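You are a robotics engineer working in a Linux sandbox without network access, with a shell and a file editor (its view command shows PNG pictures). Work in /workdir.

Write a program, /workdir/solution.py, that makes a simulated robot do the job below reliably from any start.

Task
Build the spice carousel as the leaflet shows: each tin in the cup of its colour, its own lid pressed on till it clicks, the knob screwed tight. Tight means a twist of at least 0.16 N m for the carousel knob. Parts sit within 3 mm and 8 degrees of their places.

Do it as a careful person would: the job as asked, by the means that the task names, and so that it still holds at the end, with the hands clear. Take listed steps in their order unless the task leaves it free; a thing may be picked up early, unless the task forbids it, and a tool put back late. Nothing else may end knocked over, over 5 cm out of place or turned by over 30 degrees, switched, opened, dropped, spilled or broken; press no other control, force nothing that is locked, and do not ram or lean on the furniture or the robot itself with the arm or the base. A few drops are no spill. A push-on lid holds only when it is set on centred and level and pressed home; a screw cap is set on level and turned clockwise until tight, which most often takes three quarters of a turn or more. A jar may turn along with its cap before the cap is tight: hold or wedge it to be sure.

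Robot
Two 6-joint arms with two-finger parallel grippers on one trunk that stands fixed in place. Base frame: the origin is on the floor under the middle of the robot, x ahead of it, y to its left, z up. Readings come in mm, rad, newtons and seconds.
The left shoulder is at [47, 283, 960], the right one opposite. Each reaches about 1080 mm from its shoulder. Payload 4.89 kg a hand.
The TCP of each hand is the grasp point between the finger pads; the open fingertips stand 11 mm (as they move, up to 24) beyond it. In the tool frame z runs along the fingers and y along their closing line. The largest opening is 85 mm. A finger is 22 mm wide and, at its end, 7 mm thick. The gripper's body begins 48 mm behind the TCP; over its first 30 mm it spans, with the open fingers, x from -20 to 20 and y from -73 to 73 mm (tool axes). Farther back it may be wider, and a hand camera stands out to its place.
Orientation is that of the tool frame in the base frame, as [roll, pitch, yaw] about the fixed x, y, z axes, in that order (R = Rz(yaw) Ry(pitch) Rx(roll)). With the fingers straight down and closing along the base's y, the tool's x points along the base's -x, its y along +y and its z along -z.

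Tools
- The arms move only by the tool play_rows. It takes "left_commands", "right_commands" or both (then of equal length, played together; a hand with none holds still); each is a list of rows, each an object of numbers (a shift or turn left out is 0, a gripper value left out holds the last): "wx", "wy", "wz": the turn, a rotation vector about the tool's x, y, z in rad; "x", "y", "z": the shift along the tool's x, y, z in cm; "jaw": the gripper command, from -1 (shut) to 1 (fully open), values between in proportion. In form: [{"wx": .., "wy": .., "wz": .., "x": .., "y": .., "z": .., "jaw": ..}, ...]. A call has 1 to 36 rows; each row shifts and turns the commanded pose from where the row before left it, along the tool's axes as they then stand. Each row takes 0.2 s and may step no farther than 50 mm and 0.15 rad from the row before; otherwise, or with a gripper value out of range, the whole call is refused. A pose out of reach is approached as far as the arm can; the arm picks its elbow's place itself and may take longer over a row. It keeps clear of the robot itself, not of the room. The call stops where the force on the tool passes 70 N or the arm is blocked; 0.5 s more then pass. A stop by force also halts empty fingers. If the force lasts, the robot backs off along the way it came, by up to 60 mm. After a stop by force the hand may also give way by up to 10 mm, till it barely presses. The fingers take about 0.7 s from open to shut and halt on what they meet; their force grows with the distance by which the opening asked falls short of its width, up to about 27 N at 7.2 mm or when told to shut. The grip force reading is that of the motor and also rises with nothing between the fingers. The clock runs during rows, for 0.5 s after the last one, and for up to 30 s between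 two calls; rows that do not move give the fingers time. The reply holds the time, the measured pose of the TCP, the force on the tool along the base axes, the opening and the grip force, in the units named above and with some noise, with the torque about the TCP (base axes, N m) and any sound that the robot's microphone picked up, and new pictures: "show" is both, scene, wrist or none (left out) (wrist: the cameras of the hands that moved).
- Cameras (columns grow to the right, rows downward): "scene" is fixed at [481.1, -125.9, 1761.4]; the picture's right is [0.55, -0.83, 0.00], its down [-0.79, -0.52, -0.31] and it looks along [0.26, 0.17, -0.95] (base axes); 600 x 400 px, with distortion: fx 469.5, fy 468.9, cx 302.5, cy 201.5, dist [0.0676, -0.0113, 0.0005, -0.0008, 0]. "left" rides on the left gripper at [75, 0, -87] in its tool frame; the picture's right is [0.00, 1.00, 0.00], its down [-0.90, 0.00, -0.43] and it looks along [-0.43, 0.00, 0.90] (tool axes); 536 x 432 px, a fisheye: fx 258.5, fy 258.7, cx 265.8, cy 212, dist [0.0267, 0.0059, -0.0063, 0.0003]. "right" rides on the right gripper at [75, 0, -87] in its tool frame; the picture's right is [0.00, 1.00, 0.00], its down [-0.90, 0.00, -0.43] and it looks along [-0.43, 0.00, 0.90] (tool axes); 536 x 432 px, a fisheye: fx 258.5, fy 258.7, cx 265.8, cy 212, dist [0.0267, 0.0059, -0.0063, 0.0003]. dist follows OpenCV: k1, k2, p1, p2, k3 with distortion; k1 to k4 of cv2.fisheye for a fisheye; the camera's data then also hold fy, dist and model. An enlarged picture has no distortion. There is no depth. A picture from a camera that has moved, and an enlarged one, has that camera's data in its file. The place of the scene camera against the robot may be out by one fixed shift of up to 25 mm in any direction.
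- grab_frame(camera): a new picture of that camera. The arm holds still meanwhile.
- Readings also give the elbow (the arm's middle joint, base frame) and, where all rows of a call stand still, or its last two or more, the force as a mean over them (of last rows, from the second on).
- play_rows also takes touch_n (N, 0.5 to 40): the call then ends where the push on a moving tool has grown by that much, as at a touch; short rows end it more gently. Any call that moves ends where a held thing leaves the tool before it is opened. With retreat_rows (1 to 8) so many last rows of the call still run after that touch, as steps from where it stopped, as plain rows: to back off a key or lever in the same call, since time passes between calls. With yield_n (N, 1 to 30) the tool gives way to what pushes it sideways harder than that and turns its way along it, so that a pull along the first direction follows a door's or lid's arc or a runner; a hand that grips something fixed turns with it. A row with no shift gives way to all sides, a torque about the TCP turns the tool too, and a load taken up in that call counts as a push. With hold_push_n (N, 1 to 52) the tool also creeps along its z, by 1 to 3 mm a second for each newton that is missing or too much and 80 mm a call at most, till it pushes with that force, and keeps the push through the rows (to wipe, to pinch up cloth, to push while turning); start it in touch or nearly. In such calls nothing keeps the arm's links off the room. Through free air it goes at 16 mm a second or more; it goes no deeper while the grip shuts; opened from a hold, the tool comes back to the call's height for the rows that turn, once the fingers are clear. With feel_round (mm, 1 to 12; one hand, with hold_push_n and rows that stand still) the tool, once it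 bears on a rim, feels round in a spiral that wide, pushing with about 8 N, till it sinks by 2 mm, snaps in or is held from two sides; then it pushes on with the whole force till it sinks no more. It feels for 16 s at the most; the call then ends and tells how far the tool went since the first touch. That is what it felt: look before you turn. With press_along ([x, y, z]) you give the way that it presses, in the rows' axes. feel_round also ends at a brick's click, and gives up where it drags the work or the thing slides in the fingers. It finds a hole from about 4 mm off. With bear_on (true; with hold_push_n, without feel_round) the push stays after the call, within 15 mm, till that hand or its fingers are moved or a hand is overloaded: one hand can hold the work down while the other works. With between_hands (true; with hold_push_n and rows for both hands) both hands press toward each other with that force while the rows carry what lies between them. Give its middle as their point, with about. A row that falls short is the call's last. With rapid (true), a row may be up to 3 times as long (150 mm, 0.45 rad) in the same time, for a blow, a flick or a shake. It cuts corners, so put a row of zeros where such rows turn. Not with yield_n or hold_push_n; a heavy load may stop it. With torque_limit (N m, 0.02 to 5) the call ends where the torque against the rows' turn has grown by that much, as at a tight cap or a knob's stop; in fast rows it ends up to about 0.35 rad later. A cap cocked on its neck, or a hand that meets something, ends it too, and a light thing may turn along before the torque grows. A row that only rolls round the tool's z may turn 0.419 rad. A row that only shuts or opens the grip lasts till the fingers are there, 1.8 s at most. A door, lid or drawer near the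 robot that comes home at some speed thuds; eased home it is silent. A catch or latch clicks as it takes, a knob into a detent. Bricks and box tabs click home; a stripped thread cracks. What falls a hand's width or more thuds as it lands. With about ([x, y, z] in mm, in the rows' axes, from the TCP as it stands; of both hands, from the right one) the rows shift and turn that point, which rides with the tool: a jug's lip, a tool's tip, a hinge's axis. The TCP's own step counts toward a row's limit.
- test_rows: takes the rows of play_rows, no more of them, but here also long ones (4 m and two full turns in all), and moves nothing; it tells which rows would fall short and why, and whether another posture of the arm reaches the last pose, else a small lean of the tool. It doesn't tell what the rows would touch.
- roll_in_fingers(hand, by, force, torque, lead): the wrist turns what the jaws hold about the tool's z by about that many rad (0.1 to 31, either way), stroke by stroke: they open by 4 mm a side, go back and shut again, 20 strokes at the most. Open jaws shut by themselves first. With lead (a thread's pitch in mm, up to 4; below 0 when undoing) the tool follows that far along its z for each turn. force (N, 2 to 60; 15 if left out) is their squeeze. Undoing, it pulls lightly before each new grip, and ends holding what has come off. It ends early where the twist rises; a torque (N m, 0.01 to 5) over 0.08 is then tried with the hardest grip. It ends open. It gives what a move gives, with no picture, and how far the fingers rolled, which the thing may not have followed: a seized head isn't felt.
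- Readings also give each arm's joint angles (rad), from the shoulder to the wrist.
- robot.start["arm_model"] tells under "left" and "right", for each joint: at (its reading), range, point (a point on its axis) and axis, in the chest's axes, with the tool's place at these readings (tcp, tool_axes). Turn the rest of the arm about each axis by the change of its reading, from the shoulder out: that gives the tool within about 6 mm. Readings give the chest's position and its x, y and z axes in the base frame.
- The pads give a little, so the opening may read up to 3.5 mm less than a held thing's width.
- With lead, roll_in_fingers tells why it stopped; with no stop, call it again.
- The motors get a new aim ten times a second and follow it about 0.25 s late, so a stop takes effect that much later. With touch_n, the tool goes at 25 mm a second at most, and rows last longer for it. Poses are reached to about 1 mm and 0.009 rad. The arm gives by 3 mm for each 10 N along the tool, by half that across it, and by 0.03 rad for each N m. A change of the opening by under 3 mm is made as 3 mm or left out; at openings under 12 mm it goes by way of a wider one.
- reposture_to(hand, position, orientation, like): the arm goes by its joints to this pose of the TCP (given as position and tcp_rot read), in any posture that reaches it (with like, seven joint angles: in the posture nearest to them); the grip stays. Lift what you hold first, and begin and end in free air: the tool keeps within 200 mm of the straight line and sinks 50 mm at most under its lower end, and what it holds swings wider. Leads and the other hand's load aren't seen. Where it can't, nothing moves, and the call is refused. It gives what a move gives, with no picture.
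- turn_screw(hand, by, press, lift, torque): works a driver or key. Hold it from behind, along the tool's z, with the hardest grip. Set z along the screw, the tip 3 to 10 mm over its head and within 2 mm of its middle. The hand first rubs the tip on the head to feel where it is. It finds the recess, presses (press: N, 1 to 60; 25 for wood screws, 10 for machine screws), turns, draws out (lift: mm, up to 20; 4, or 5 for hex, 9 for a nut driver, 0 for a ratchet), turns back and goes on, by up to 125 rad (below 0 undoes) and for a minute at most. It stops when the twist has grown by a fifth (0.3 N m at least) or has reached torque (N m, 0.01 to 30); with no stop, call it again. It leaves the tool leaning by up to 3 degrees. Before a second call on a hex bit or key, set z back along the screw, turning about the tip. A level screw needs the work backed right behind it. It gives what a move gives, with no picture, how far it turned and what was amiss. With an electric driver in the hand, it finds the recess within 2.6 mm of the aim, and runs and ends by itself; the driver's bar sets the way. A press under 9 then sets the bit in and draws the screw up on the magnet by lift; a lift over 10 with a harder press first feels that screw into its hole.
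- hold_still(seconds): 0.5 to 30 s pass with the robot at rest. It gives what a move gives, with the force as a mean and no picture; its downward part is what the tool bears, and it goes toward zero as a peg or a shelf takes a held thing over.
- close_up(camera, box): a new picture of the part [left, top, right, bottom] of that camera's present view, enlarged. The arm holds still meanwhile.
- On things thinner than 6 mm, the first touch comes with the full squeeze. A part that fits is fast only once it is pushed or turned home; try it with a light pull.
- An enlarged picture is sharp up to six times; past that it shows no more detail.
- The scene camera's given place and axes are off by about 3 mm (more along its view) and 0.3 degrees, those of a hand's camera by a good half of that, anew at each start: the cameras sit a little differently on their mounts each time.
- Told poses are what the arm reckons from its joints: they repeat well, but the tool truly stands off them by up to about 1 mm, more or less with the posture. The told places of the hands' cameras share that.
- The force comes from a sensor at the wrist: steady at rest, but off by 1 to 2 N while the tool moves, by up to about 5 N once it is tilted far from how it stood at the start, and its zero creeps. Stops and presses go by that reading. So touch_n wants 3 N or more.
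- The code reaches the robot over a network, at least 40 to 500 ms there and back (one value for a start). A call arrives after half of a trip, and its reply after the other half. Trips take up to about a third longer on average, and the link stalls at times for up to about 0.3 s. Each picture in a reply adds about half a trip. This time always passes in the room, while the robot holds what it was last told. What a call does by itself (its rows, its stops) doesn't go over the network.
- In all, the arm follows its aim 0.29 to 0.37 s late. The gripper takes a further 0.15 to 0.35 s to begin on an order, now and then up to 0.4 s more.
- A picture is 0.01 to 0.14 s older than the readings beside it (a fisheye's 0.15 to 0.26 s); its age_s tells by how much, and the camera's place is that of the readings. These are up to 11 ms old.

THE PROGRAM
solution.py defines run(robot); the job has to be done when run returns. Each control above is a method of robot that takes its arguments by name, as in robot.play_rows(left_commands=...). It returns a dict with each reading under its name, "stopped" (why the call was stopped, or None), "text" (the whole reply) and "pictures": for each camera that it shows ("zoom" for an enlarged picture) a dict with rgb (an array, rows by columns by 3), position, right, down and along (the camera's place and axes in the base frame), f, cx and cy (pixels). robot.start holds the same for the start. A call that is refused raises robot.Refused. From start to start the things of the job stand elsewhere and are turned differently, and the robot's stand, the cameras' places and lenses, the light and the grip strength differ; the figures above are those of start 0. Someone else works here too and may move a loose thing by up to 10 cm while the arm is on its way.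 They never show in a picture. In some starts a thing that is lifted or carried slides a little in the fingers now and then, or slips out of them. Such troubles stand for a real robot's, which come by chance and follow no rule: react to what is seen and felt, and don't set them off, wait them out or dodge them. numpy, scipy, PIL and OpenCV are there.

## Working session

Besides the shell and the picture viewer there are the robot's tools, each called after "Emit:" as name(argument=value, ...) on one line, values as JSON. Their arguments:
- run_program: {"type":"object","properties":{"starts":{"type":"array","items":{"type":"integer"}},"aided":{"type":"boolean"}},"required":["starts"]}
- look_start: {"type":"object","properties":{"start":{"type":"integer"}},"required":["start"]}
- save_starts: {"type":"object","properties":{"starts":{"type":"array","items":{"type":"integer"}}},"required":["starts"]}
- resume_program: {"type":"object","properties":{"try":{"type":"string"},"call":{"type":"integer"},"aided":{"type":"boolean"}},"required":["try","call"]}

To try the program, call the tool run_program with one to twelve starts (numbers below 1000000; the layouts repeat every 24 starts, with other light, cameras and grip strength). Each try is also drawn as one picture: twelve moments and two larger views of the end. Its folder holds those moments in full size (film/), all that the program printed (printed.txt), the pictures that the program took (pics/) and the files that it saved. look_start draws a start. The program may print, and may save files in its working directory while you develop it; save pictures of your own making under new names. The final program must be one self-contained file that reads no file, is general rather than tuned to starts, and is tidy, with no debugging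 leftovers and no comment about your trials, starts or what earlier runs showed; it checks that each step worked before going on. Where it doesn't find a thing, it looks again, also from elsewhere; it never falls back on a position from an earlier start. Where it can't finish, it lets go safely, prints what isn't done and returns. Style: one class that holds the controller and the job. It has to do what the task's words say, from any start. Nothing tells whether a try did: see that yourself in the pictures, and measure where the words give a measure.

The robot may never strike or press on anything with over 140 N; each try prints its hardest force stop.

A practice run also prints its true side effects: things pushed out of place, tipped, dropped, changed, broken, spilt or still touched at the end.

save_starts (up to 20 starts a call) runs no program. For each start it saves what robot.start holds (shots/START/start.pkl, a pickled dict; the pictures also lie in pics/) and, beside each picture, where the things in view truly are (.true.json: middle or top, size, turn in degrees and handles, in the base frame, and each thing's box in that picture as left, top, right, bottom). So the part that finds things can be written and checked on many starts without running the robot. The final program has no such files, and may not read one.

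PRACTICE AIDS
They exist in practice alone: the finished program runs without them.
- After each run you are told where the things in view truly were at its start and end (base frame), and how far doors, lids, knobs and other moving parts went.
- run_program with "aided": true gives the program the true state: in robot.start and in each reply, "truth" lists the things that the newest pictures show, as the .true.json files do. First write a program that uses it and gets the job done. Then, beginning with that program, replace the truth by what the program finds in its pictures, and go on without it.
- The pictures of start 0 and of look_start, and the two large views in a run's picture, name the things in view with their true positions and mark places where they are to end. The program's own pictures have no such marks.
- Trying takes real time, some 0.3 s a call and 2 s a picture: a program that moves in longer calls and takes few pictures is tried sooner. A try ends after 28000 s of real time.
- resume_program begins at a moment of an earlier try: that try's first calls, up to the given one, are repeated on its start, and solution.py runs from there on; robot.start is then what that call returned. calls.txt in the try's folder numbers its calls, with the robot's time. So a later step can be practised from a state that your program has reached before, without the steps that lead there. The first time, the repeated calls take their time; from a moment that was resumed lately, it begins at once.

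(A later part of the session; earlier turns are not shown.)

```bash
cd /workdir; cat src/d_plan.py src/e_handle.py
```

```text
    # ---- planning ----

    @staticmethod
    def lean(part):
        return np.degrees(np.arccos(np.clip(part.rot[2, 2], -1, 1)))

    @staticmethod
    def heading(part):
        """The direction towards which a part leans or lies."""
        return np.degrees(np.arctan2(part.rot[1, 2], part.rot[0, 2]))

    def standing(self, part):
        return self.lean(part) < 50

    def on_table(self, part):
        """Whether a part stands upright on the table itself."""
        return self.lean(part) < 1 and part.pos[2] < self.table + 2.5

    def others(self, part):
        return [other for other in self.parts.values() if other.name != part.name]

    @staticmethod
    def size(part):
        """A part's radius and length."""
        return np.max(PROFILES[part.kind], 0)

    @staticmethod
    def spin(rot):
        return np.degrees(np.arctan2(-rot[0, 1], rot[1, 1]))

    def columns(self, parts, clutter=True):
        """Parts and clutter as upright columns (x, y, radius, top, half side of a square that the radius rounds)."""
        columns = list(self.clutter) if clutter else []
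        for part in parts:
            for kind, offset in self.solids(part):
                profile = np.array(PROFILES[kind])
                if self.lean(part) < 20:
                    rings = [(r, z) for r, z in profile if not ((profile[:, 0] > r - 0.5) & (profile[:, 1] > z + 0.5)).any()]
                else:
                    rings = [(profile[:, 0].max(), z) for z in np.linspace(0.15, 0.85, 4) * profile[:, 1].max()]
                for radius, height in rings:
                    x, y, z = part.pos + part.rot @ (offset + UP * height)
                    columns.append((x, y, radius, z + radius * np.hypot(*part.rot[:2, 2]), 0))
        return np.array(columns).reshape(-1, 5)

    @staticmethod
    def aside(points, columns):
        """The level distances from points to the sides of columns."""
        dx, dy = (np.maximum(abs(points[..., k] - columns[..., k]) - columns[..., 4], 0) for k in (0, 1))
        return np.hypot(dx, dy) - columns[..., 2]

    def clearance(self, poses, gap, columns):
        """How far the hand stays from the table and the columns at each pose; the fingertips may come down close."""
        local = self.hand_points(gap)
        points = poses[:, None, :3] + local @ self.frame(poses).transpose(0, 2, 1)
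        heights = points[..., 2] + 12 * (local[:, 2] > self.tip(gap) - 20)
        room = heights.min(1) - self.table
        for column in columns[self.aside(poses.mean(0), columns) < 230]:
            low = heights.min(0) < column[3] + 25
            apart = np.maximum(self.aside(points[:, low], column), heights[:, low] - column[3])
            room = np.minimum(room, apart.min(1, initial=25))
        return room

    def arm_room(self, hand, poses, columns):
        """For each pose: the reach to spare, and how far the wrist's housings stay from the table and the columns."""
        spare, housings = self.posture(hand, poses)
        housings = housings[:, :, None]
        apart = np.hypot(np.maximum(self.aside(housings, columns), 0), np.maximum(housings[..., 2] - columns[:, 3], 0))
        return spare, np.minimum(apart.min((1, 2), initial=np.inf), housings[..., 2].min((1, 2)) - self.table) - HOUSING_RADIUS

    def level(self, poses, local, columns):
        """The least heights at which points in the tool frame pass safely over everything."""
        points = local @ self.frame(poses).transpose(0, 2, 1)
        level = self.table + LOOSE_HEIGHT - points[..., 2].min(1)
        for column in columns[columns[:, 3] > self.table + LOOSE_HEIGHT]:
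            over = self.aside(points + poses[:, None, :3], column) < (8 if column[4] else 28)
            level = np.maximum(level, np.where(over, column[3] - points[..., 2], 0).max(1))
        return level + HEADROOM

    def swept_points(self, gap, part=None, grip=None):
        """Points of the hand and of the part that it holds, in the tool frame."""
        points = [self.hand_points(gap)]
        if part is not None:
            ring = np.exp(2j * np.pi * np.arange(16) / 16)
            points += [np.c_[r * ring.real, r * ring.imag, z + 0 * ring.real] @ grip[1].T + grip[0]
                       for radius, z in PROFILES[part.kind] for r in (radius, radius / 2)]
        return np.concatenate(points)

    def route(self, hand, start, goal, local, columns):
        """Waypoints from above one pose to above another, bent towards the arm where its reach asks for it."""
        change = abs(goal - start)
        count = int(max(np.hypot(*change[:2]) / 30, change[3] / 7, change[4] / 7)) + 2
        for bend in (0, 40, 80, 130, 190):
            poses = np.linspace(start, goal, count)
            inward = hand.base[:2] - poses[:, :2]
            swell = bend * np.sin(np.linspace(0, np.pi, count))[:, None]
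            poses[:, :2] += swell * inward / np.linalg.norm(inward, axis=1, keepdims=True)
            poses[:, 2] = np.maximum(self.level(poses, local, columns), poses[:, 2])
            for _ in range(8):
                poses[self.arm_room(hand, poses, columns)[1] < 12, 2] += 20
            need = poses[:, 2]
            need = np.max([need, np.r_[need[1:], 0], np.r_[0, need[:-1]]], 0)
            poses[:, 2] = np.minimum(np.maximum.accumulate(need), np.maximum.accumulate(need[::-1])[::-1])
            if self.posture(hand, poses)[0].min() > 3:
                return poses
        return None

    def pose_costs(self, hand, poses, gap, columns, rise):
        """A cost for working at each pose and rising from it: infinite without the reach or the room."""
        spare, apart = self.arm_room(hand, poses, columns)
        spare = np.minimum(spare, self.posture(hand, poses + [0, 0, rise, 0, 0])[0])
        usable = (spare > 10) & (apart > 14)
        room = np.full(len(poses), -1.0)
        if usable.any():
            room[usable] = self.clearance(poses[usable], gap, columns)
        out = poses[:, :2] - hand.base[:2]
        twist = abs(poses[:, 3] - np.degrees(np.arctan2(out[:, 1], out[:, 0])))
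        costs = np.maximum(11 - room, 0) ** 2 / 8 + np.maximum(40 - spare, 0) ** 2 / 100 + (twist / 90) ** 2
        return np.where(room > 2.5, costs, np.inf)

    def endwise(self, part, yaw):
        return not self.standing(part) and abs(np.sin(np.radians(yaw - self.heading(part)))) > 0.7

    def width(self, part, yaw):
        return self.size(part)[1] if self.endwise(part, yaw) else GRIPS[part.kind][0]

    def grasp_poses(self, part, yaws, tilt):
        """The hand poses that take a part at a group of yaws."""
        _, low, slack = GRIPS[part.kind]
        poses = np.c_[np.zeros((len(yaws), 3)), yaws, np.full(len(yaws), tilt)]
        axes, axis = self.frame(poses), part.rot[:, 2]
        slant, _, cosine = -(axis if self.standing(part) else UP) @ axes[0]
        sine = abs(slant)
        if self.standing(part):
            corner = max(11 - slack / max(sine, 0.01), 0)
            anchor, depth = part.pos + axis * (low + (11 - corner) * sine), 0
        else:
            anchor = self.middle(part) if self.endwise(part, yaws[0]) else part.pos + axis * LYING_GRIPS[part.kind]
            corner = 3 * sine
            depth = min((anchor[2] - self.lowest(part) - 2 - (11 - corner) * sine) / cosine, 12)
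        poses[:, :3] = anchor - axes @ [np.sign(slant) * corner, 0, self.tip(self.width(part, yaws[0])) - depth]
        return poses

    def grasp_yaws(self, part, upright=False):
        """Groups of yaws for taking a part; within a group the part lies alike in the hand."""
        if self.lean(part) < 1:
            return [YAWS]
        if self.standing(part):
            turns = [turn for turn in range(0, 360, 20) if self.lean(part) * abs(np.sin(np.radians(turn))) < 10]
        else:
            turns = (0, 180) if upright else (0, 180, 90, -90)
        return [self.heading(part) + turn + np.array([-360.0, 0, 360]) for turn in turns]

    def seat_poses(self, grip, seat, yaws, tilt=None):
        """The hand poses that put the held part on a seat: upright, unless the hand is to keep a tilt."""
        if tilt is None:
            tilt = np.degrees(np.arctan2(-grip[1][0, 2], -grip[1][2, 2]))
        poses = np.c_[np.zeros((len(yaws), 3)), yaws, np.full(len(yaws), tilt)]
        poses[:, :3] = seat - self.frame(poses) @ grip[0]
        return poses

    def grip_at(self, pose, part):
        axes = self.frame(pose)
        return axes.T @ (part.pos - pose[:3]), axes.T @ part.rot

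    def plan(self, part, seat, rise, spin=None, upright=True, tilts=TILTS):
        """Chooses the hand, the grasp and the yaw for putting a part on a seat that is entered from rise above it."""
        rest = self.columns(self.others(part))
        around = np.vstack([rest, self.columns([part], False)]) if self.lean(part) < 1 else rest
        options = []
        for tilt in tilts:
            for hand in self.hands.values():
                base_cost = (tilt / 18) ** 2 + max(-hand.side * part.pos[1], 0) / 40 + (hand is not self.active)
                if sum(option[0] < base_cost for option in options) >= 6:
                    continue
                for group in self.grasp_yaws(part, upright):
                    width, grasps = self.width(part, group[0]), self.grasp_poses(part, group, tilt)
                    seats = self.seat_poses(self.grip_at(grasps[0], part), seat, YAWS, None if upright else tilt)
                    if abs(seats[0, 4]) > (46 if self.standing(part) else 62):
                        continue
                    taking = self.pose_costs(hand, grasps, min(width + OPEN_BY, 85), around, 85)
                    if np.isinf(taking.min()):
                        continue
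                    turns = YAWS - group[:, None]
                    costs = base_cost + taking[:, None] + self.pose_costs(hand, seats, width + RELEASE_BY, rest, rise + 40)
                    costs += abs(turns) / 90 + (max(abs(seats[0, 4]) - 45, 0) / 8) ** 2
                    if spin is not None:
                        facing = self.spin(part.rot) if upright else self.heading(part)
                        costs[abs((facing + turns - spin + 180) % 360 - 180) > 5] = np.inf
                    for index in np.argsort(costs, axis=None)[:3]:
                        row, column = np.unravel_index(index, costs.shape)
                        options.append((costs[row, column], hand, grasps[row], seats[column]))
        for cost, hand, grasp, goal in sorted(options, key=lambda option: option[0]):
            local = self.swept_points(self.width(part, grasp[3]), part, self.grip_at(grasp, part))
            if np.isfinite(cost) and self.route(hand, grasp, goal, local, rest) is not None:
                return SimpleNamespace(hand=hand, grasp=grasp, goal=goal, cost=cost, seat=seat, upright=upright)
        return SimpleNamespace(hand=None, cost=np.inf)

    def ground_for(self, radius):
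        """Points of the table that can bear a part, and their distances from the nearer and the farther arm."""
        points = WORKSPACE[::2, ::2][self.ground[::2, ::2] > radius + 22]
        return points, *np.sort([np.linalg.norm(points - hand.base[:2], axis=1) for hand in self.hands.values()], 0)

    def free_spots(self, part, reserved=()):
        """A few roomy places on the table for a part, the best first."""
        radius = self.size(part)[0] if self.standing(part) else self.size(part)[1] / 2
        points, near, far = self.ground_for(radius)
        columns = np.vstack([self.columns(self.others(part)), *reserved])
        room = self.aside(points[:, None], columns).min(1) - radius
        costs = np.maximum(75 - room, 0) ** 2 / 200 + np.maximum(near - 830, 0) / 15 + np.maximum(far - 900, 0) / 60
        costs = np.where(room > 12, costs + np.linalg.norm(points - part.pos[:2], axis=1) / 100, np.inf)
        spots = []
        while len(spots) < 8 and np.isfinite(costs.min()):
            spots.append(points[costs.argmin()])
            costs[np.linalg.norm(points - spots[-1], axis=1) < 70] = np.inf
        return spots

    def plan_aside(self, part, onward=None, reserved=(), upright=True):
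        """Plans moving a part to a roomy place; onward(part) plans what follows from there.

        A part that stays lying is turned with its top towards the robot.
        """
        best = SimpleNamespace(hand=None, cost=np.inf)
        for rank, spot in enumerate(self.free_spots(part, reserved)):
            if upright:
                plan = self.plan(part, np.r_[spot, self.table], 40)
            else:
                plan = self.plan(part, np.r_[spot + [self.size(part)[1] / 2, 0], self.posed(part, part.rot, spot).pos[2]], 40, 180, False)
            plan.cost += rank / 2
            if onward and plan.cost < best.cost:
                plan.cost += onward(SimpleNamespace(**{**vars(part), "pos": plan.seat, "rot": np.eye(3)})).cost
            best = min(best, plan, key=lambda option: option.cost)
            if best.cost < 8 + 2 * rank:
                break
        return best

    def building_site(self):
        """Where the foot should stand for the arms to reach the whole carousel, and the parts that are in the way there."""
        foot = self.parts["foot"]
        points, near, far = self.ground_for(self.size(foot)[0])
        costs = np.maximum(near - 832, 0) ** 2 / 60 + np.maximum(far - 840, 0) ** 2 / 300
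        costs += np.linalg.norm(points - foot.pos[:2], axis=1) / 60
        costs[(near > 872) | (self.aside(points[:, None], self.clutter).min(1) < 100)] = np.inf
        rooms = {part.name: self.aside(points[:, None], self.columns([part], False)).min(1) for part in self.others(foot)}
        for name, room in rooms.items():
            costs += np.where(room < 76, 150 if name in DECKS else 20, np.maximum(95 - room, 0) ** 2 / 100)
        best = costs.argmin()
        return np.r_[points[best], self.table], [self.parts[name] for name, room in rooms.items() if room[best] < 76]

    # ---- moving and looking ----

    def travel(self, hand, goal):
        """Goes up, over and down to a pose, after sending the other arm out of the way."""
        if self.active is not hand:
            self.travel(self.active, self.active.home)
        self.active = hand
        route = self.route(hand, hand.pose, goal, self.swept_points(hand.gap, hand.held, hand.grip), self.obstacles(hand))
        if route is None:
            raise RuntimeError(f"the {hand.name} arm has no way to its goal")
        self.move(hand, *route, goal, step=45.0)

    def move(self, hand, *waypoints, **options):
        """A move that nothing should stop, and in which nothing should be lost."""
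        stopped = self.glide(hand, *waypoints, **options)
        self.check_hold(hand)
        if stopped:
            raise RuntimeError(f"the {hand.name} hand was stopped: {stopped}")

    def obstacles(self, hand):
        return self.columns(part for part in self.parts.values() if part is not hand.held)

    def above(self, hand, pose):
        """The pose raised to a safe height."""
        local = self.swept_points(hand.gap, hand.held, hand.grip)
        return np.r_[pose[:2], max(self.level(pose[None], local, self.obstacles(hand))[0], pose[2]), pose[3:]]

    def check_hold(self, hand):
        """Updates the pose of the held part, and raises if it has left the fingers."""
        part = hand.held
        if part is None:
            return
        position, axes = self.measured(hand.name)
        part.pos, part.rot = position + axes @ hand.grip[0], axes @ hand.grip[1]
        gap = float(self.reading(hand, "finger_gap"))
        if gap < 0.6 * hand.gap or "left the tool" in (self.state["stopped"] or ""):
            hand.held, hand.gap = None, gap
            raise RuntimeError(f"the {part.name} slipped out of the fingers")

    def note_grip(self, hand):
        position, axes = self.measured(hand.name)
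        hand.grip = (axes.T @ (hand.held.pos - position), axes.T @ hand.held.rot)

    def freedoms(self, part, shift, lift):
        """The twists by which a resting part may differ from its supposed pose."""
        spin = 0.1 * (part.kind == "deck" or self.lean(part) > 1)
        return np.diag([shift, shift, lift, 0, 0, spin])

    def sight(self, hand, part, search, lift=0.6):
        """Looks at a resting part and fits it."""
        size = self.size(part)
        view = self.snap(hand, self.middle(part), np.hypot(size[0], size[1] / 2) + search + 4)
        freedoms = self.freedoms(part, search / 2, lift)
        swing = 0 if not freedoms[5, 5] else 30 if part.seated else 10
        found = self.fit(view, part, freedoms, search, self.others(part), UP * np.radians(np.arange(-swing, swing + 1, 5))[:, None])
        if part.colour in HUES and part.kind != "washer" and self.likeness([view], found, part.colour) < 0.2:
            found.score = 0.0
        return found

    def sight_in_hand(self, hand):
        """Looks at the held part and corrects the record of how it lies in the fingers. Tells whether it has slid."""
        part = hand.held
        position, axes = self.measured(hand.name)
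        size = self.size(part)
        view = self.snap(hand, self.middle(part), np.hypot(size[0], size[1] / 2) + 12)
        x, y, z = axes.T
        none = np.zeros(3)
        ways = np.array([[*x, *none], [*z, *none], [*y, *none], [*none, *y], [*none, *x], [*none, *part.rot[:, 2]]])
        spin, pivot = 0.03 * (part.kind == "deck"), position + z * (self.tip(hand.gap) - 5)
        kept = self.fit(view, part, ways * np.c_[[0.7, 0.5, 0.3, 0.005, 0.002, spin]], 0, pivot=pivot)
        slid = self.fit(view, part, ways * np.c_[[3, 3, 0.3, 0.05, 0.002, spin]], 16, (),
                        y * np.radians(np.arange(-20, 21, 4))[:, None], pivot)
        found = slid if slid.score > kept.score + 0.1 else kept
        if found.score < FAINT_SCORE:
            raise RuntimeError(f"the {part.name} can't be made out in the fingers")
        part.pos, part.rot = found.pos, found.rot
        self.note_grip(hand)
        return found is slid

    # ---- taking and setting down ----

    def grasp(self, part, planner):
        """Closes the fingers on a part as the planner says, asking it again if the part is found elsewhere."""
        for _ in range(4):
            plan = planner()
            if plan.hand is None:
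                raise RuntimeError(f"there is no way to take the {part.name}")
            hand, planned, width = plan.hand, self.middle(part), self.width(part, plan.grasp[3])
            self.jaws(hand, width + OPEN_BY)
            self.travel(hand, self.above(hand, plan.grasp))
            self.locate(hand, part)
            yaws = np.concatenate(self.grasp_yaws(part))
            pose = self.grasp_poses(part, [yaws[abs(yaws - plan.grasp[3]).argmin()]], plan.grasp[4])[0]
            if np.linalg.norm(self.middle(part) - planned) < 5 and abs(pose[3] - plan.grasp[3]) < 8:
                break
        else:
            raise RuntimeError(f"the {part.name} is not where it was seen")
        self.move(hand, np.r_[pose[:2], hand.pose[2], pose[3:]], np.r_[pose[:2], min(hand.pose[2], pose[2] + 60), pose[3:]])
        if self.glide(hand, pose, step=5.0, touch_n=7.0) and self.shortfall(hand, pose) > 3:
            raise RuntimeError(f"the fingers met something on their way down to the {part.name}")
        if abs(self.jaws(hand, 0) - width + 1) > 4:
            self.jaws(hand, width + OPEN_BY)
            raise RuntimeError(f"the fingers missed the {part.name}")
        return plan

    def take(self, part, planner):
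        """Picks a part up, and lifts it slowly till it is clear of its neighbours. Returns the plan."""
        plan = self.grasp(part, planner)
        hand = plan.hand
        hand.way_back = SimpleNamespace(hand=hand, goal=hand.pose, seat=part.pos, upright=self.on_table(part))
        hand.held, part.steady, self.heard = part, False, ""
        self.note_grip(hand)
        # The closing pads centre the part and set it square between them.
        place, rot = hand.grip
        if not self.endwise(part, hand.pose[3]):
            rot = Rotation.from_rotvec(np.cross(rot[:, 2], rot[:, 2] * [1, 0, 1])).as_matrix() @ rot
        hand.grip = (np.r_[place[0], -rot[1, 2] * self.size(part)[1] / 2, place[2]], rot)
        self.move(hand, self.above(hand, hand.pose), step=10.0)
        return plan

    def shortfall(self, hand, goal):
        return self.measured(hand.name)[0][2] - goal[2]

    def lower(self, hand, goal):
        """Lowers the held part straight down until it bears. Returns how far above the goal that was."""
        for height, step, force in ((4.0, 5.0, 7.0), (-2.5, 1.3, 5.0)):
            if hand.pose[2] > goal[2] + height:
                stopped = self.glide(hand, np.r_[hand.pose[:2], goal[2] + height, hand.pose[3:]],
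                                     step=step, free=False, touch_n=force)
                self.check_hold(hand)
                if stopped:
                    break
        return self.shortfall(hand, goal)

    def feel_in(self, hand):
        """Lets the held part feel round for its hole with a light push."""
        self.call("play_rows", **{hand.name + "_commands": [{}] * 3}, hold_push_n=5.0, feel_round=3.0,
                  press_along=(-hand.aim[1][2]).tolist())
        self.resync(hand)
        self.check_hold(hand)

    def let_go(self, hand):
        hand.held = None
        self.jaws(hand, hand.gap + RELEASE_BY)
        self.move(hand, self.above(hand, hand.pose), step=25.0)

    def look_beside(self, hand, goal):
        """Carries the held part to a pose beside its goal, from which the camera sees the seat."""
        offset = (self.size(hand.held)[0] + 32) * np.r_[self.frame(goal)[:, 1], 0, 0]
        top = self.above(hand, goal)
        poses = np.array([self.above(hand, top + offset), self.above(hand, top - offset)])
        self.travel(hand, poses[self.posture(hand, poses)[0].argmax()])
```

```bash
cd /workdir; cat src/f_job.py src/z_run.py; cat dev/hook.py dev/r3.py dev/r1.py
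```

```text
    # ---- the job ----

    def seat(self, part):
        """Where the underside of a part belongs."""
        if part.name in LEVELS:
            return np.r_[self.parts["foot"].pos[:2], self.table + LEVELS[part.name]]
        support = self.support(part)
        if part.kind == "lid":
            return support.pos + UP * LID_SEAT
        return support.pos + support.rot @ self.cup_offset(DECKS[support.name].index(part.colour)) + UP * CUP_FLOOR

    def support(self, part):
        """The part that shows where this one belongs."""
        if part.kind == "lid":
            return self.kit[part.colour + " tin"]
        if part.name in LEVELS:
            return self.kit[{"washer": "foot", "herb deck": "foot", "knob": "spice deck"}.get(part.name, "herb deck")]
        return self.kit[next(deck for deck, colours in DECKS.items() if part.colour in colours)]

    def rise(self, part):
        """How far above its seat a part first meets the carousel."""
        return POST_TOP - LEVELS[part.name] if part.name in LEVELS else 14.0

    def wanted_spin(self, part):
        return self.spin(self.parts["herb deck"].rot) + 180 if part.name == "spice deck" else None

    def update_support(self, hand, part):
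        """Looks at what the part goes on, and moves the record of the carousel along with it."""
        support = self.support(part)
        found = self.sight(hand, support, 9)
        if found.score < FAINT_SCORE:
            raise RuntimeError(f"the {support.name} is not where it was left")
        if support.name in LEVELS:
            self.move_carousel(support, found)
        else:
            support.pos = np.r_[found.pos[:2], support.pos[2]]

    def set_aside(self, part, onward=None, reserved=(), upright=True):
        self.set_down(self.take(part, lambda: self.plan_aside(part, onward, reserved, upright)))

    def set_down(self, plan):
        """Puts the held part on the table as planned."""
        hand, part = plan.hand, plan.hand.held
        self.travel(hand, self.above(hand, plan.goal))
        with suppress(RuntimeError):
            self.sight_in_hand(hand)
        goal = self.seat_poses(hand.grip, plan.seat, plan.goal[3:4], None if plan.upright else plan.goal[4])[0]
        self.move(hand, np.r_[goal[:2], hand.pose[2], goal[3:]])
        if self.lower(hand, goal) > 8 and plan is not hand.way_back:
            raise RuntimeError(f"the {part.name} met something on its way down to the table")
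        if plan.upright:
            part.pos[2], part.rot = self.table, self.turn(UP, self.spin(part.rot))
        self.let_go(hand)
        self.locate(hand, part)

    def place_foot(self, foot):
        """Stands the foot within the reach of both arms."""
        site, in_the_way = self.building_site()
        for part in in_the_way:
            self.set_aside(part, None, [(*site[:2], 85, self.table, 0)], self.standing(part))
        if np.linalg.norm(site - foot.pos) > 10 or not self.on_table(foot):
            self.set_down(self.take(foot, lambda: self.plan(foot, site, 40)))
        foot.seated = True

    def bring(self, part, tilts=TILTS):
        """Takes a part and holds it just over its seat. Returns the hand and the pose that seats it."""
        def planner(posed=part):
            return self.plan(posed, self.seat(part), self.rise(part), self.wanted_spin(part), tilts=tilts)
        if not self.standing(part):
            if self.plan_aside(part).cost > 16:
                self.set_aside(part, upright=False)
            self.set_aside(part, planner)
        elif not self.on_table(part) or planner().cost > 14 and self.plan_aside(part, planner).cost < planner().cost:
            self.set_aside(part, planner)
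        plan = self.take(part, planner)
        hand, yaw, first_grip = plan.hand, plan.goal[3], plan.hand.grip
        self.look_beside(hand, plan.goal)
        self.update_support(hand, part)
        for look in range(6):
            slid = self.sight_in_hand(hand)
            if slid and part.kind == "lid":
                self.move(hand, hand.pose + [0, 0, 10, 0, 0])
                continue
            if self.wanted_spin(part) is not None:
                yaw = hand.pose[3] + (self.wanted_spin(part) - self.spin(part.rot) + 180) % 360 - 180
            goal, planned = (self.seat_poses(grip, self.seat(part), [yaw])[0] for grip in (hand.grip, first_grip))
            if abs(goal - planned).max() > 14:
                break
            self.move(hand, np.r_[goal[:2], hand.pose[2], goal[3:]], goal + [0, 0, self.rise(part) + 7, 0, 0])
            # Over its tin a lid can't be told from it, so the look from beside it has to do.
            if not slid and (look or part.kind == "lid"):
                return hand, goal
        raise RuntimeError(f"the {part.name} has slid too far in the fingers")

    def at_seat(self, part, height=4.0):
        """Whether a part stands level over its seat, no more than height above it, and turned as it should be."""
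        off, spin = part.pos - self.seat(part), self.wanted_spin(part)
        turned = spin is not None and abs((self.spin(part.rot) - spin + 180) % 360 - 180) > 7
        return self.lean(part) < 8 and np.hypot(*off[:2]) < 5 and -4 < off[2] < height and not turned

    def fit_on(self, part):
        """Sets a part on the post or into its cup, unless it is found there already."""
        if self.at_seat(part):
            part.pos, part.rot, part.seated = self.seat(part), self.turn(UP, self.spin(part.rot)), True
            return
        hand, goal = self.bring(part)
        self.ease_down(hand, goal, 6)
        part.pos, part.rot = self.seat(part), self.turn(UP, self.spin(part.rot))
        self.let_go(hand)
        self.confirm(hand, part)

    def ease_down(self, hand, goal, slack):
        """Lowers the held part to within slack of its goal, feeling for the hole where it catches."""
        for _ in range(4):
            if self.lower(hand, goal) < slack:
                return
            self.feel_in(hand)
        raise RuntimeError(f"the {hand.held.name} does not go down to its seat")

    def confirm(self, hand, part):
        """Looks whether a part sits in its place."""
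        if part.name not in LEVELS:
            self.update_support(hand, part)
        part.pos = self.seat(part)
        found = self.sight(hand, part, 5, 1.5)
        if found.score < FOUND_SCORE or not self.at_seat(found):
            raise RuntimeError(f"the {part.name} does not sit in its place")
        part.rot, part.seated = found.rot, True

    def push(self, hand, depth, force):
        """Pushes down slowly until the force is met. Tells whether the lid has clicked by then."""
        self.glide(hand, hand.pose - [0, 0, depth, 0, 0], step=1.0, free=False, touch_n=force)
        return "snap" in self.heard or "click" in self.heard

    def press_lid(self, lid):
        """Sets a lid on its tin and presses it home; if it slides in the fingers, their tips press it."""
        hand, goal = self.bring(lid)
        self.ease_down(hand, goal, 8)
        clicked = any(self.push(hand, self.shortfall(hand, goal) + 6, force) for force in (8, 12))
        lid.pos, lid.rot = self.seat(lid), np.eye(3)
        self.let_go(hand)
        if not clicked:
            self.jaws(hand, 0)
            top = np.r_[lid.pos + UP * self.size(lid)[1] - self.frame(goal)[:, 2] * self.tip(0), goal[3:]]
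            self.move(hand, np.r_[top[:2], hand.pose[2], top[3:]], top + [0, 0, 12, 0, 0])
            clicked = self.push(hand, 24, 30)
            self.move(hand, self.above(hand, hand.pose), step=25.0)
        if not clicked:
            raise RuntimeError(f"the {lid.name} did not click")
        lid.seated = True

    def tighten(self, hand):
        """Screws the gripped knob down. The last turn presses down, so that the foot stays still. Tells if it is tight."""
        start, turned = hand.pose, 0.0
        while turned < 2 * np.pi * (THREAD_LENGTH / THREAD_PITCH + 1.5):
            reply = self.call("roll_in_fingers", hand=hand.name, by=12.0, force=20.0, torque=KNOB_TWIST, lead=THREAD_PITCH)
            turned += reply["fingers rolled"]
            if reply["stopped"]:
                break
        self.resync(hand)
        self.move(hand, np.r_[hand.pose[:3], start[3:]])
        self.jaws(hand, 0)
        reply = self.call("play_rows", **{hand.name + "_commands": [{}] * 4 + [{"wz": 0.02}] * 30},
                          hold_push_n=8.0, torque_limit=KNOB_TWIST)
        self.resync(hand)
        return "torque" in (reply["stopped"] or "")

    def screw_knob(self, knob):
        """Sets the knob on the stud, unless it is found there already, and screws it tight."""
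        if self.at_seat(knob, THREAD_LENGTH + 4):
            hand = self.grasp(knob, lambda: self.plan(knob, knob.pos, 0, tilts=(0,))).hand
        else:
            hand, goal = self.bring(knob, (0,))
            if abs(goal[4]) > 3:
                raise RuntimeError("the knob has tilted in the fingers")
            self.ease_down(hand, goal, THREAD_LENGTH + 3)
        hand.held, knob.pos, knob.rot = None, self.seat(knob), np.eye(3)
        try:
            tight = self.tighten(hand)
        finally:
            self.let_go(hand)
        if not tight:
            raise RuntimeError("the knob is not tight")
        self.confirm(hand, knob)

    def steps_left(self):
        """The leaflet's steps that are still to be done, each with its part."""
        steps = [(self.place_foot, "foot")]
        for below, deck in (("washer", "herb deck"), ("spacer", "spice deck")):
            steps += [(self.fit_on, name) for name in (below, deck, *(colour + " tin" for colour in DECKS[deck]))]
            steps += [(self.press_lid, colour + " lid") for colour in DECKS[deck] if colour in OPEN_TINS]
        steps.append((self.screw_knob, "knob"))
        return [(step, self.kit[name]) for step, name in steps if not self.kit[name].seated]

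    def work(self):
        """Looks the table over and does the steps that are left."""
        self.survey()
        for step, part in self.steps_left():
            if part.name not in self.seen:
                raise RuntimeError(f"the {part.name} is nowhere to be seen")
            step(part)

    def free_hand(self):
        """Lifts the working hand clear and puts back what it still holds."""
        hand = self.active
        self.move(hand, self.above(hand, hand.pose), step=15.0)
        if hand.held is not None:
            self.set_down(hand.way_back)

    def build(self):
        """Does the whole job, going on afresh after each mishap, and says how it ended."""
        failures = Counter()
        while self.steps_left() and max(failures.values(), default=0) < ATTEMPTS:
            try:
                self.work()
            except self.mishaps as mishap:
                name = self.steps_left()[0][1].name
                failures[name] += 1
                print(f"Mishap at the step with the {name}: {mishap}.")
                with suppress(*self.mishaps):
                    self.free_hand()
        with suppress(*self.mishaps):
            self.travel(self.active, self.active.home)
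        left = [part.name for _, part in self.steps_left()]
        print("Not fitted: " + ", ".join(left) + "." if left else "The carousel is built.")


def run(robot):
    CarouselBuilder(robot).build()


# ======== dev hook ========
import pickle, os, json, time
NAMES={'carousel foot':('foot','foot'),'thrust washer':('washer','washer'),'spacer tube':('spacer','spacer'),'herb deck':('herb deck','deck'),'spice deck':('spice deck','deck'),
 'thyme tin':('green tin','open tin'),'sage tin':('teal tin','closed tin'),'basil tin':('purple tin','closed tin'),'chili tin':('red tin','open tin'),'annatto tin':('orange tin','open tin'),
 'mustard tin':('yellow tin','closed tin'),'green tin lid':('green lid','lid'),'red tin lid':('red lid','lid'),'orange tin lid':('orange lid','lid'),'carousel knob':('knob','knob')}
class Spy:
    def __init__(s,robot,b=None):
        s.r=robot; s.start=robot.start; s.Refused=robot.Refused; s.n=0; s.f=open('log.txt','w',buffering=1); s.truth={}; s.note(robot.start)
    def note(s,r):
        t=r.get('truth') or []
        if isinstance(t,dict): t=t.get('things',[])
        for x in t: s.truth[NAMES.get(x['name'],(x['name'],))[0]]=x
    def log(s,*a): print(*a,file=s.f)
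    def __getattr__(s,name):
        def f(**k):
            r=getattr(s.r,name)(**k); s.n+=1; s.note(r)
            if name!='close_up':
                h=k.get('hand') or ('left' if 'left_commands' in k else 'right')
                rows=k.get(h+'_commands',[])
                o={a:b for a,b in k.items() if 'commands' not in a}
                snd=[l for l in r['text'].split('\n') if not l.startswith(('left_','right_','time_s','chest','truth','stopped in','left joints','right joints'))]
                s.log(f"  #{s.n} {r.get('time_s')} {name[:4]} {h[0]} n={len(rows)} {o or ''} p={r.get(h+'_position')} F={r.get(h+'_force')} T={r.get(h+'_wrist_torque')} gap={r.get(h+'_finger_gap')} {(r['stopped'] or '').replace('the force on the tool changed by as much as was asked','TOUCH').split('; the commanded')[0]} | {' '.join(snd)[:400]}")
            return r
        return f
class Dev(CarouselBuilder):
    pic=0
    def fit(self,view,part,*a,**k):
        q=super().fit(view,part,*a,**k)
        if getattr(self,'quiet',0): return q
        t=self.robot.truth.get(part.name); held=any(h.held is self.kit[part.name] for h in self.hands.values())
        Dev.pic+=1
        self.robot.log(f"  fit {self.robot.n} {part.name}{' (held)' if held else ''} d={(q.pos-part.pos).round(1)} rot={np.degrees(Rotation.from_matrix(q.rot@part.rot.T).as_rotvec()).round(1)} sc={q.score:.2f} n={q.edge_count} mid={self.middle(q).round(1)}", f"true={t['centre']} tilt={t['tilt']}" if t else '')
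        im=np.ascontiguousarray(view.rgb[...,::-1]); blockers=list(a[2]) if len(a)>2 else []
        pts,_=self.contour(view,q,blockers,2.0)
        for u in self.project(view,pts@q.rot.T+q.pos): cv2.circle(im,tuple(np.round(u).astype(int).tolist()),1,(255,0,255),-1)
        cv2.putText(im,f"{self.robot.n} {part.name} {q.score:.2f}",(4,22),0,.7,(255,255,0),2)
        cv2.imwrite(f"f{self.robot.n:03d}_{Dev.pic:03d}.jpg",im)
        return q
    def plan(self,part,*a,**k):
        t=time.process_time(); p=super().plan(part,*a,**k)
        self.robot.log('  plan',part.name,p.hand and (p.hand.name,p.grasp.round(0).astype(int).tolist(),p.goal.round(0).astype(int).tolist(),round(float(p.cost),1)),round(time.process_time()-t,1))
        return p
    def place_foot(self,p): self.save('foot'); return super().place_foot(p)
    def fit_on(self,p): self.save(p.name.replace(' ','_')); return super().fit_on(p)
    def press_lid(self,p): self.save(p.name.replace(' ','_')); return super().press_lid(p)
    def screw_knob(self,p): self.save('knob'); return super().screw_knob(p)
    def inspect(self,place,radius):
        V=super().inspect(place,radius); self.close.append((place,[SimpleNamespace(**vars(v)|dict(slopes={})) for v in V])); return V
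    def find_fallen(self,views,part,places,known):
        self.close=[]; t=time.process_time(); q=super().find_fallen(views,part,places,known); T=self.robot.truth.get(part.name); C=self.close; del self.close
        self.robot.log(f'  fallen {self.robot.n} {part.name} sc={q.score:.2f} cpu={time.process_time()-t:.0f} places={len(C)}/{len(places)}', f'mid={self.middle(q).round()} lean={self.lean(q):.0f}' if q.score else '', f"true={T['centre']} tilt={T['tilt']}" if T else '')
        pickle.dump(dict(close=C,part=part,places=places,known=known,truth=T,result=q),open(f'fallen{self.robot.n}.pkl','wb'))
        ims=[]
        for place,V in C[:3]:
            row=[]
            for v in V:
                im=np.ascontiguousarray(v.rgb[...,::-1])
                if q.score:
                    for u in self.project(v,self.contour(v,q,known,2.0)[0]@q.rot.T+q.pos): cv2.circle(im,tuple(np.round(u).astype(int).tolist()),1,(255,0,255),-1)
                row.append(cv2.resize(im,(360,360),interpolation=cv2.INTER_AREA))
            ims.append(np.hstack(row+[np.zeros((360,360,3),np.uint8)]*(4-len(row))))
        if ims: cv2.imwrite(f'fallen{self.robot.n}.jpg',np.vstack(ims))
        return q
    def free_hand(self):
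        import traceback
        e=traceback.format_exc(); self.robot.log('!! MISHAP',e.splitlines()[-1] if 'RuntimeError' in e else e); self.save(f'mishap{self.robot.n}'); return super().free_hand()
    def calibrate(self,h):
        super().calibrate(h); self.robot.log('  cal',h.name,round(h.calibration,2),h.camera_shift.round(1))
    def recognise(self,views,found):
        had=set(found); t=time.process_time(); before=pickle.dumps((self.snapshot(),found)); super().recognise(views,found); T=self.robot.truth
        for v in views: v.slopes={}; v.patches={}
        pickle.dump(dict(views=[SimpleNamespace(**{**vars(v),'bare':None}) for v in views],truth=T,before=before),open(f'survey{self.robot.n}.pkl','wb'))
        self.robot.log(f'  survey {self.robot.n} table={self.table:.1f} cpu={time.process_time()-t:.0f} missing={[n for n in self.kit if n not in found]}',
            ' '.join(f"{n}:{p.score:.2f}/{np.linalg.norm(self.middle(p)-T[n]['centre']) if n in T else -1:.0f}/{self.lean(p):.0f}v{T[n]['tilt'] if n in T else -1}" for n,p in found.items() if n not in had and not self.unmoved(p)))
    def snapshot(self):
        d={k:v for k,v in vars(self).items() if k not in('robot','sections','mishaps')}; d['state']={k:v for k,v in d['state'].items() if k not in('pictures',)}; return d
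    def save(self,tag):
        pickle.dump((self.snapshot(),self.robot.n,self.robot.truth),open(f'ck_{tag}.pkl','wb')); self.robot.log(f'== ck {tag} call {self.robot.n}')
    @classmethod
    def load(cls,robot,path):
        b=cls.__new__(cls); d,n,tr=pickle.load(open(path,'rb')); vars(b).update(d); b.robot=robot; robot.n=n; robot.truth=tr
        b.mishaps=(RuntimeError,ValueError,LookupError,robot.Refused); b.sections={kind:b.section_mask(p) for kind,p in PROFILES.items()}; return b
def true_parts(b,T):
    b.table=740.; cl=[]
    for n,t in T.items():
        kinds={v[0]:v[1] for v in NAMES.values()}
        if n not in kinds: cl.append((*t['centre'][:2],t['size'][0]/2,t['foot_top_z'][1],0)); continue
        p=SimpleNamespace(name=n,kind=kinds[n],colour=KIT[n][1],steady=False,pos=np.array([*t['centre'][:2],740.]),rot=np.eye(3),seated=False)
        if p.kind=='deck': p.rot=b.turn(UP,t['yaw']+DECK_YAW[n])
        if n=='knob':
            p.rot=b.turn(UP,t['yaw']+KNOB_YAW)@b.turn([0,1,0],83); p.pos=np.array(t['centre'],float)-32*p.rot[:,2]
        b.parts[n]=p
    b.clutter=np.array(cl).reshape(-1,5)
DECK_YAW={'herb deck':150,'spice deck':330}; KNOB_YAW=180
# stress: drop parts on purpose, at random moments of the carry
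ATTEMPTS=4
class Dropper(Spy):
    drop=None
    def play_rows(s,**k):
        f=Spy.__getattr__(s,'play_rows')
        if s.drop is None or s.drop[0]+'_commands' not in k or 'touch_n' in k or 'hold_push_n' in k: return f(**k)
        key=s.drop[0]+'_commands'; rows=[dict(r) for r in k[key]]; left=max(s.drop[1],0)
        if 'jaw' in rows[0]: s.drop=None; return f(**k)
        if len(rows)<=left: s.drop=(s.drop[0],left-len(rows)-3); return f(**k)
        rows=rows[:left+4]; rows[left]['jaw']=1.0; rows+=[{}]*2; s.drop=None; s.log('>> DROP')
        r=dict(f(**{key:rows[:36]})); r['stopped']='the held thing left the tool'; return r
class Stress(Dev):
    def take(self,part,planner):
        self.dropped=getattr(self,'dropped',set()); self.arm=part.name not in self.dropped and RNG.random()<0.75
        if self.arm: self.dropped.add(part.name)
        return super().take(part,planner)
    def note_grip(self,hand):
        super().note_grip(hand)
        if getattr(self,'arm',0): self.arm=False; self.robot.drop=(hand.name,int(RNG.integers(5,30)))
    def tighten(self,hand): self.jaws(hand,48); return True
    def confirm(self,hand,part):
        if part.name=='knob': part.seated=True
        else: super().confirm(hand,part)
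def run(robot):
    import traceback
    global RNG; RNG=np.random.default_rng(int(robot.start['right_position'][0]*10))
    b=Stress(Dropper(robot))
    import builtins; P=builtins.print
    globals()['print']=lambda *a,**k: P(*a,**k) if 'file' in k or not str(a[0]).startswith('Mishap') else None
    try: b.build(); b.save('end')
    except Exception as e:
        P('CRASH',repr(e)); b.robot.log(traceback.format_exc())
def run(robot):
    import traceback
    b=Dev(Spy(robot))
    try: b.build(); b.save('end')
    except Exception as e:
        print('CRASH',repr(e)); b.robot.log(traceback.format_exc())
```

```bash
cd /workdir; for s in 72 73 74 75; do echo "=== $s"; grep -E 'DROP|MISHAP|fallen|survey' runs/023_start$s/log.txt | cut -c1-220; done
```

```text
=== 72
  survey 26 table=739.1 cpu=15 missing=[] spice deck:1.04/1/0v0 herb deck:1.00/2/0v0 red lid:1.00/1/0v0 washer:0.98/1/0v0 orange tin:0.98/1/0v0 green lid:0.97/1/0v0 yellow tin:0.96/2/0v0 green tin:0.96/1/0v0 purple tin:0
>> DROP
!! MISHAP RuntimeError: the herb deck slipped out of the fingers
  fallen 97 herb deck sc=0.99 cpu=7 places=1/4 mid=[772. -65. 765.] lean=9 true=[772.0, -65.0, 766.0] tilt=9
  fallen 105 purple tin sc=0.98 cpu=5 places=1/7 mid=[672. -72. 765.] lean=0 true=[671.0, -72.0, 766.0] tilt=0
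  survey 105 table=739.1 cpu=25 missing=[] purple tin:0.98/2/0v0 herb deck:0.99/1/9v9
>> DROP
!! MISHAP RuntimeError: the purple tin slipped out of the fingers
  fallen 173 purple tin sc=0.90 cpu=4 places=1/7 mid=[672. -67. 762.] lean=87 true=[670.0, -68.0, 763.0] tilt=87
  survey 173 table=739.1 cpu=21 missing=[] purple tin:0.90/2/87v87
>> DROP
!! MISHAP RuntimeError: the green tin slipped out of the fingers
  fallen 287 green tin sc=0.79 cpu=31 places=7/7 mid=[694. 125. 761.] lean=91 true=[693.0, 124.0, 761.0] tilt=90
  fallen 296 green lid sc=1.01 cpu=3 places=1/7 mid=[582. 129. 745.] lean=0 true=[581.0, 129.0, 746.0] tilt=0
  fallen 304 orange lid sc=1.01 cpu=2 places=1/7 mid=[579. 178. 745.] lean=0 true=[579.0, 178.0, 746.0] tilt=0
  survey 304 table=739.1 cpu=54 missing=[] orange lid:1.01/1/0v0 green lid:1.01/1/0v0 green tin:0.79/1/91v90
>> DROP
!! MISHAP RuntimeError: the teal tin slipped out of the fingers
  fallen 399 teal tin sc=0.95 cpu=7 places=2/7 mid=[778. -11. 797.] lean=0 true=[778.0, -10.0, 799.0] tilt=0
  survey 399 table=739.1 cpu=19 missing=[] teal tin:0.95/2/0v0
>> DROP
!! MISHAP RuntimeError: the green lid slipped out of the fingers
  fallen 471 green lid sc=0.73 cpu=19 places=7/7 mid=[733.  54. 780.] lean=19 true=[367.0, 21.0, 6.0] tilt=180
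  survey 471 table=739.1 cpu=27 missing=[] green lid:0.73/856/19v180
!! MISHAP RuntimeError: the fingers missed the green lid
  fallen 545 green lid sc=0.71 cpu=21 places=7/7 mid=[732.  55. 779.] lean=159 true=[367.0, 21.0, 6.0] tilt=180
  survey 545 table=739.1 cpu=30 missing=[] green lid:0.71/856/159v180
!! MISHAP RuntimeError: the fingers missed the green lid
  fallen 619 green lid sc=0.57 cpu=19 places=7/7 mid=[737.  47. 806.] lean=157 true=[367.0, 21.0, 6.0] tilt=180
  survey 619 table=739.1 cpu=29 missing=['green lid'] 
  fallen 678 green lid sc=0.55 cpu=19 places=7/7 mid=[737.  47. 807.] lean=177 true=[367.0, 21.0, 6.0] tilt=180
  survey 678 table=739.1 cpu=21 missing=['green lid'] 
!! MISHAP RuntimeError: the green lid is nowhere to be seen
=== 73
  survey 26 table=738.5 cpu=17 missing=[] red lid:1.04/1/0v0 spice deck:1.01/2/0v0 green lid:1.01/2/0v0 orange lid:1.00/2/0v0 herb deck:1.00/2/0v0 green tin:0.98/2/0v0 washer:0.96/3/0v0 orange tin:0.95/2/0v0 red tin:0.94
>> DROP
!! MISHAP RuntimeError: the foot slipped out of the fingers
  fallen 65 foot sc=0.81 cpu=11 places=4/4 mid=[903.  11. 814.] lean=0 true=[903.0, 10.0, 816.0] tilt=0
  survey 65 table=738.5 cpu=24 missing=[] foot:0.82/2/0v0
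>> DROP
!! MISHAP RuntimeError: the washer slipped out of the fingers
  fallen 155 washer sc=0.79 cpu=17 places=8/8 mid=[ 724. -105.  743.] lean=0 true=[723.0, -104.0, 744.0] tilt=0
  survey 155 table=738.5 cpu=32 missing=[] washer:0.98/2/0v0
>> DROP
!! MISHAP RuntimeError: the herb deck slipped out of the fingers
  fallen 206 herb deck sc=0.99 cpu=6 places=1/4 mid=[ 940. -207.  754.] lean=0 true=[941.0, -206.0, 755.0] tilt=0
  survey 206 table=738.5 cpu=19 missing=[] herb deck:0.99/2/0v0
>> DROP
!! MISHAP RuntimeError: the purple tin slipped out of the fingers
  fallen 286 purple tin sc=0.59 cpu=19 places=7/7 mid=[765. -13. 747.] lean=172 true=[724.0, 80.0, 23.0] tilt=87
  survey 286 table=738.5 cpu=40 missing=['purple tin'] 
  fallen 340 purple tin sc=0.77 cpu=16 places=7/7 mid=[770. -17. 758.] lean=13 true=[724.0, 80.0, 23.0] tilt=87
  survey 340 table=738.5 cpu=22 missing=[] purple tin:0.77/743/13v87
!! MISHAP RuntimeError: the fingers missed the purple tin
  fallen 401 purple tin sc=0.65 cpu=18 places=7/7 mid=[770. -10. 758.] lean=15 true=[724.0, 80.0, 23.0] tilt=87
  survey 401 table=738.5 cpu=33 missing=[] purple tin:0.65/742/15v87
!! MISHAP RuntimeError: the fingers missed the purple tin
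  fallen 464 purple tin sc=0.75 cpu=20 places=7/7 mid=[768. -13. 759.] lean=7 true=[724.0, 80.0, 23.0] tilt=87
  survey 464 table=738.5 cpu=38 missing=[] purple tin:0.75/744/7v87
!! MISHAP RuntimeError: the fingers missed the purple tin
=== 74
  survey 26 table=740.4 cpu=15 missing=[] green lid:1.02/2/0v0 spice deck:1.02/1/0v0 herb deck:1.00/1/0v0 orange lid:1.00/1/0v0 orange tin:0.98/1/0v0 red lid:0.98/1/0v0 yellow tin:0.96/1/0v0 green tin:0.95/1/0v0 washer:0
>> DROP
!! MISHAP RuntimeError: the washer slipped out of the fingers
  fallen 76 washer sc=0.95 cpu=2 places=1/8 mid=[716. -48. 745.] lean=0 true=[716.0, -48.0, 744.0] tilt=0
  survey 76 table=740.4 cpu=17 missing=[] washer:0.95/1/0v0
!! MISHAP RuntimeError: the fingers missed the herb deck
  fallen 125 herb deck sc=1.04 cpu=4 places=1/4 mid=[914. -68. 755.] lean=0 true=[914.0, -67.0, 755.0] tilt=0
  survey 125 table=740.4 cpu=18 missing=[] herb deck:1.04/1/0v0
>> DROP
!! MISHAP RuntimeError: the purple tin slipped out of the fingers
  fallen 180 purple tin sc=0.91 cpu=3 places=1/8 mid=[810. -29. 766.] lean=0 true=[810.0, -28.0, 766.0] tilt=0
  survey 180 table=740.4 cpu=17 missing=[] purple tin:0.91/1/0v0
>> DROP
!! MISHAP RuntimeError: the green tin slipped out of the fingers
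  fallen 235 green tin sc=0.98 cpu=4 places=1/8 mid=[780. 382. 764.] lean=0 true=[780.0, 382.0, 764.0] tilt=0
  survey 235 table=740.4 cpu=16 missing=[] green tin:0.98/0/0v0
>> DROP
!! MISHAP RuntimeError: the teal tin slipped out of the fingers
  fallen 304 teal tin sc=0.88 cpu=12 places=3/7 mid=[827.  76. 759.] lean=15 true=[752.0, -78.0, 763.0] tilt=87
  survey 304 table=740.4 cpu=27 missing=[] teal tin:0.88/171/15v87
!! MISHAP RuntimeError: there is no way to take the teal tin
  fallen 371 teal tin sc=0.81 cpu=20 places=8/8 mid=[752. -78. 763.] lean=87 true=[752.0, -78.0, 763.0] tilt=87
  survey 371 table=740.4 cpu=35 missing=[] teal tin:0.81/0/87v87
>> DROP
!! MISHAP RuntimeError: the green lid slipped out of the fingers
  fallen 458 green lid sc=1.00 cpu=4 places=1/8 mid=[772. 231. 747.] lean=0 true=[772.0, 231.0, 746.0] tilt=0
  survey 458 table=740.4 cpu=12 missing=[] green lid:1.00/1/0v0
>> DROP
!! MISHAP RuntimeError: the spice deck slipped out of the fingers
  fallen 532 spice deck sc=1.03 cpu=7 places=1/3 mid=[793. 109. 863.] lean=0 true=[794.0, 110.0, 862.0] tilt=0
  survey 532 table=740.4 cpu=18 missing=[] spice deck:1.03/2/0v0
>> DROP
!! MISHAP RuntimeError: the orange tin slipped out of the fingers
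  fallen 621 orange tin sc=0.69 cpu=24 places=7/7 mid=[862. 189. 763.] lean=87 true=[861.0, 189.0, 762.0] tilt=90
  survey 621 table=740.4 cpu=37 missing=[] orange tin:0.69/1/87v90
>> DROP
!! MISHAP RuntimeError: the yellow tin slipped out of the fingers
  fallen 702 yellow tin sc=0.94 cpu=3 places=1/8 mid=[884.   4. 766.] lean=180 true=[884.0, 4.0, 766.0] tilt=180
  survey 702 table=740.4 cpu=15 missing=[] yellow tin:0.94/1/180v180
!! MISHAP RuntimeError: there is no way to take the yellow tin
  fallen 725 yellow tin sc=0.95 cpu=3 places=1/8 mid=[884.   3. 766.] lean=179 true=[884.0, 4.0, 766.0] tilt=180
  survey 725 table=740.4 cpu=16 missing=[] 
!! MISHAP RuntimeError: there is no way to take the yellow tin
  fallen 767 yellow tin sc=0.97 cpu=4 places=1/8 mid=[835. -64. 767.] lean=179 true=[835.0, -64.0, 766.0] tilt=180
  survey 767 table=740.4 cpu=16 missing=[] 
!! MISHAP RuntimeError: the fingers missed the yellow tin
=== 75
  survey 26 table=739.4 cpu=18 missing=[] red lid:1.03/3/0v0 orange lid:1.02/3/0v0 spice deck:1.02/2/0v0 purple tin:0.98/1/0v0 herb deck:0.98/2/0v0 teal tin:0.97/1/0v0 washer:0.96/0/0v0 yellow tin:0.96/1/0v0 green lid:0.
>> DROP
!! MISHAP RuntimeError: the foot slipped out of the fingers
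  fallen 63 foot sc=0.91 cpu=8 places=1/4 mid=[786. 133. 815.] lean=0 true=[787.0, 132.0, 816.0] tilt=0
  survey 63 table=739.4 cpu=21 missing=[] foot:0.91/2/0v0
>> DROP
!! MISHAP RuntimeError: the washer slipped out of the fingers
  fallen 134 washer sc=0.54 cpu=16 places=7/7 mid=[789. -92. 783.] lean=22 true=[600.0, -2237.0, 16.0] tilt=90
  fallen 142 green tin sc=1.03 cpu=5 places=1/7 mid=[686. 243. 763.] lean=0 true=[687.0, 242.0, 764.0] tilt=0
  survey 142 table=739.4 cpu=35 missing=['washer'] green tin:1.03/1/0v0
  fallen 212 washer sc=0.39 cpu=18 places=8/8 mid=[733. 564. 737.] lean=24 true=[600.0, -2237.0, 16.0] tilt=90
  survey 212 table=739.4 cpu=19 missing=[] washer:0.62/2896/0v90
!! MISHAP RuntimeError: the washer is not where it was seen
  fallen 277 washer sc=0.50 cpu=16 places=7/7 mid=[789. -89. 785.] lean=13 true=[600.0, -2237.0, 16.0] tilt=90
  survey 277 table=739.4 cpu=29 missing=['washer'] 
  fallen 339 washer sc=0.36 cpu=12 places=7/7 mid=[876. 340. 769.] lean=56 true=[600.0, -2237.0, 16.0] tilt=90
  survey 339 table=739.4 cpu=13 missing=['washer'] 
!! MISHAP RuntimeError: the washer is nowhere to be seen
  fallen 401 washer sc=0.48 cpu=12 places=7/7 mid=[789. -90. 785.] lean=19 true=[600.0, -2237.0, 16.0] tilt=90
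  survey 401 table=739.4 cpu=24 missing=['washer'] 
  fallen 461 washer sc=0.39 cpu=13 places=7/7 mid=[877. 341. 769.] lean=56 true=[600.0, -2237.0, 16.0] tilt=90
  survey 461 table=739.4 cpu=15 missing=['washer'] 
!! MISHAP RuntimeError: the washer is nowhere to be seen
```

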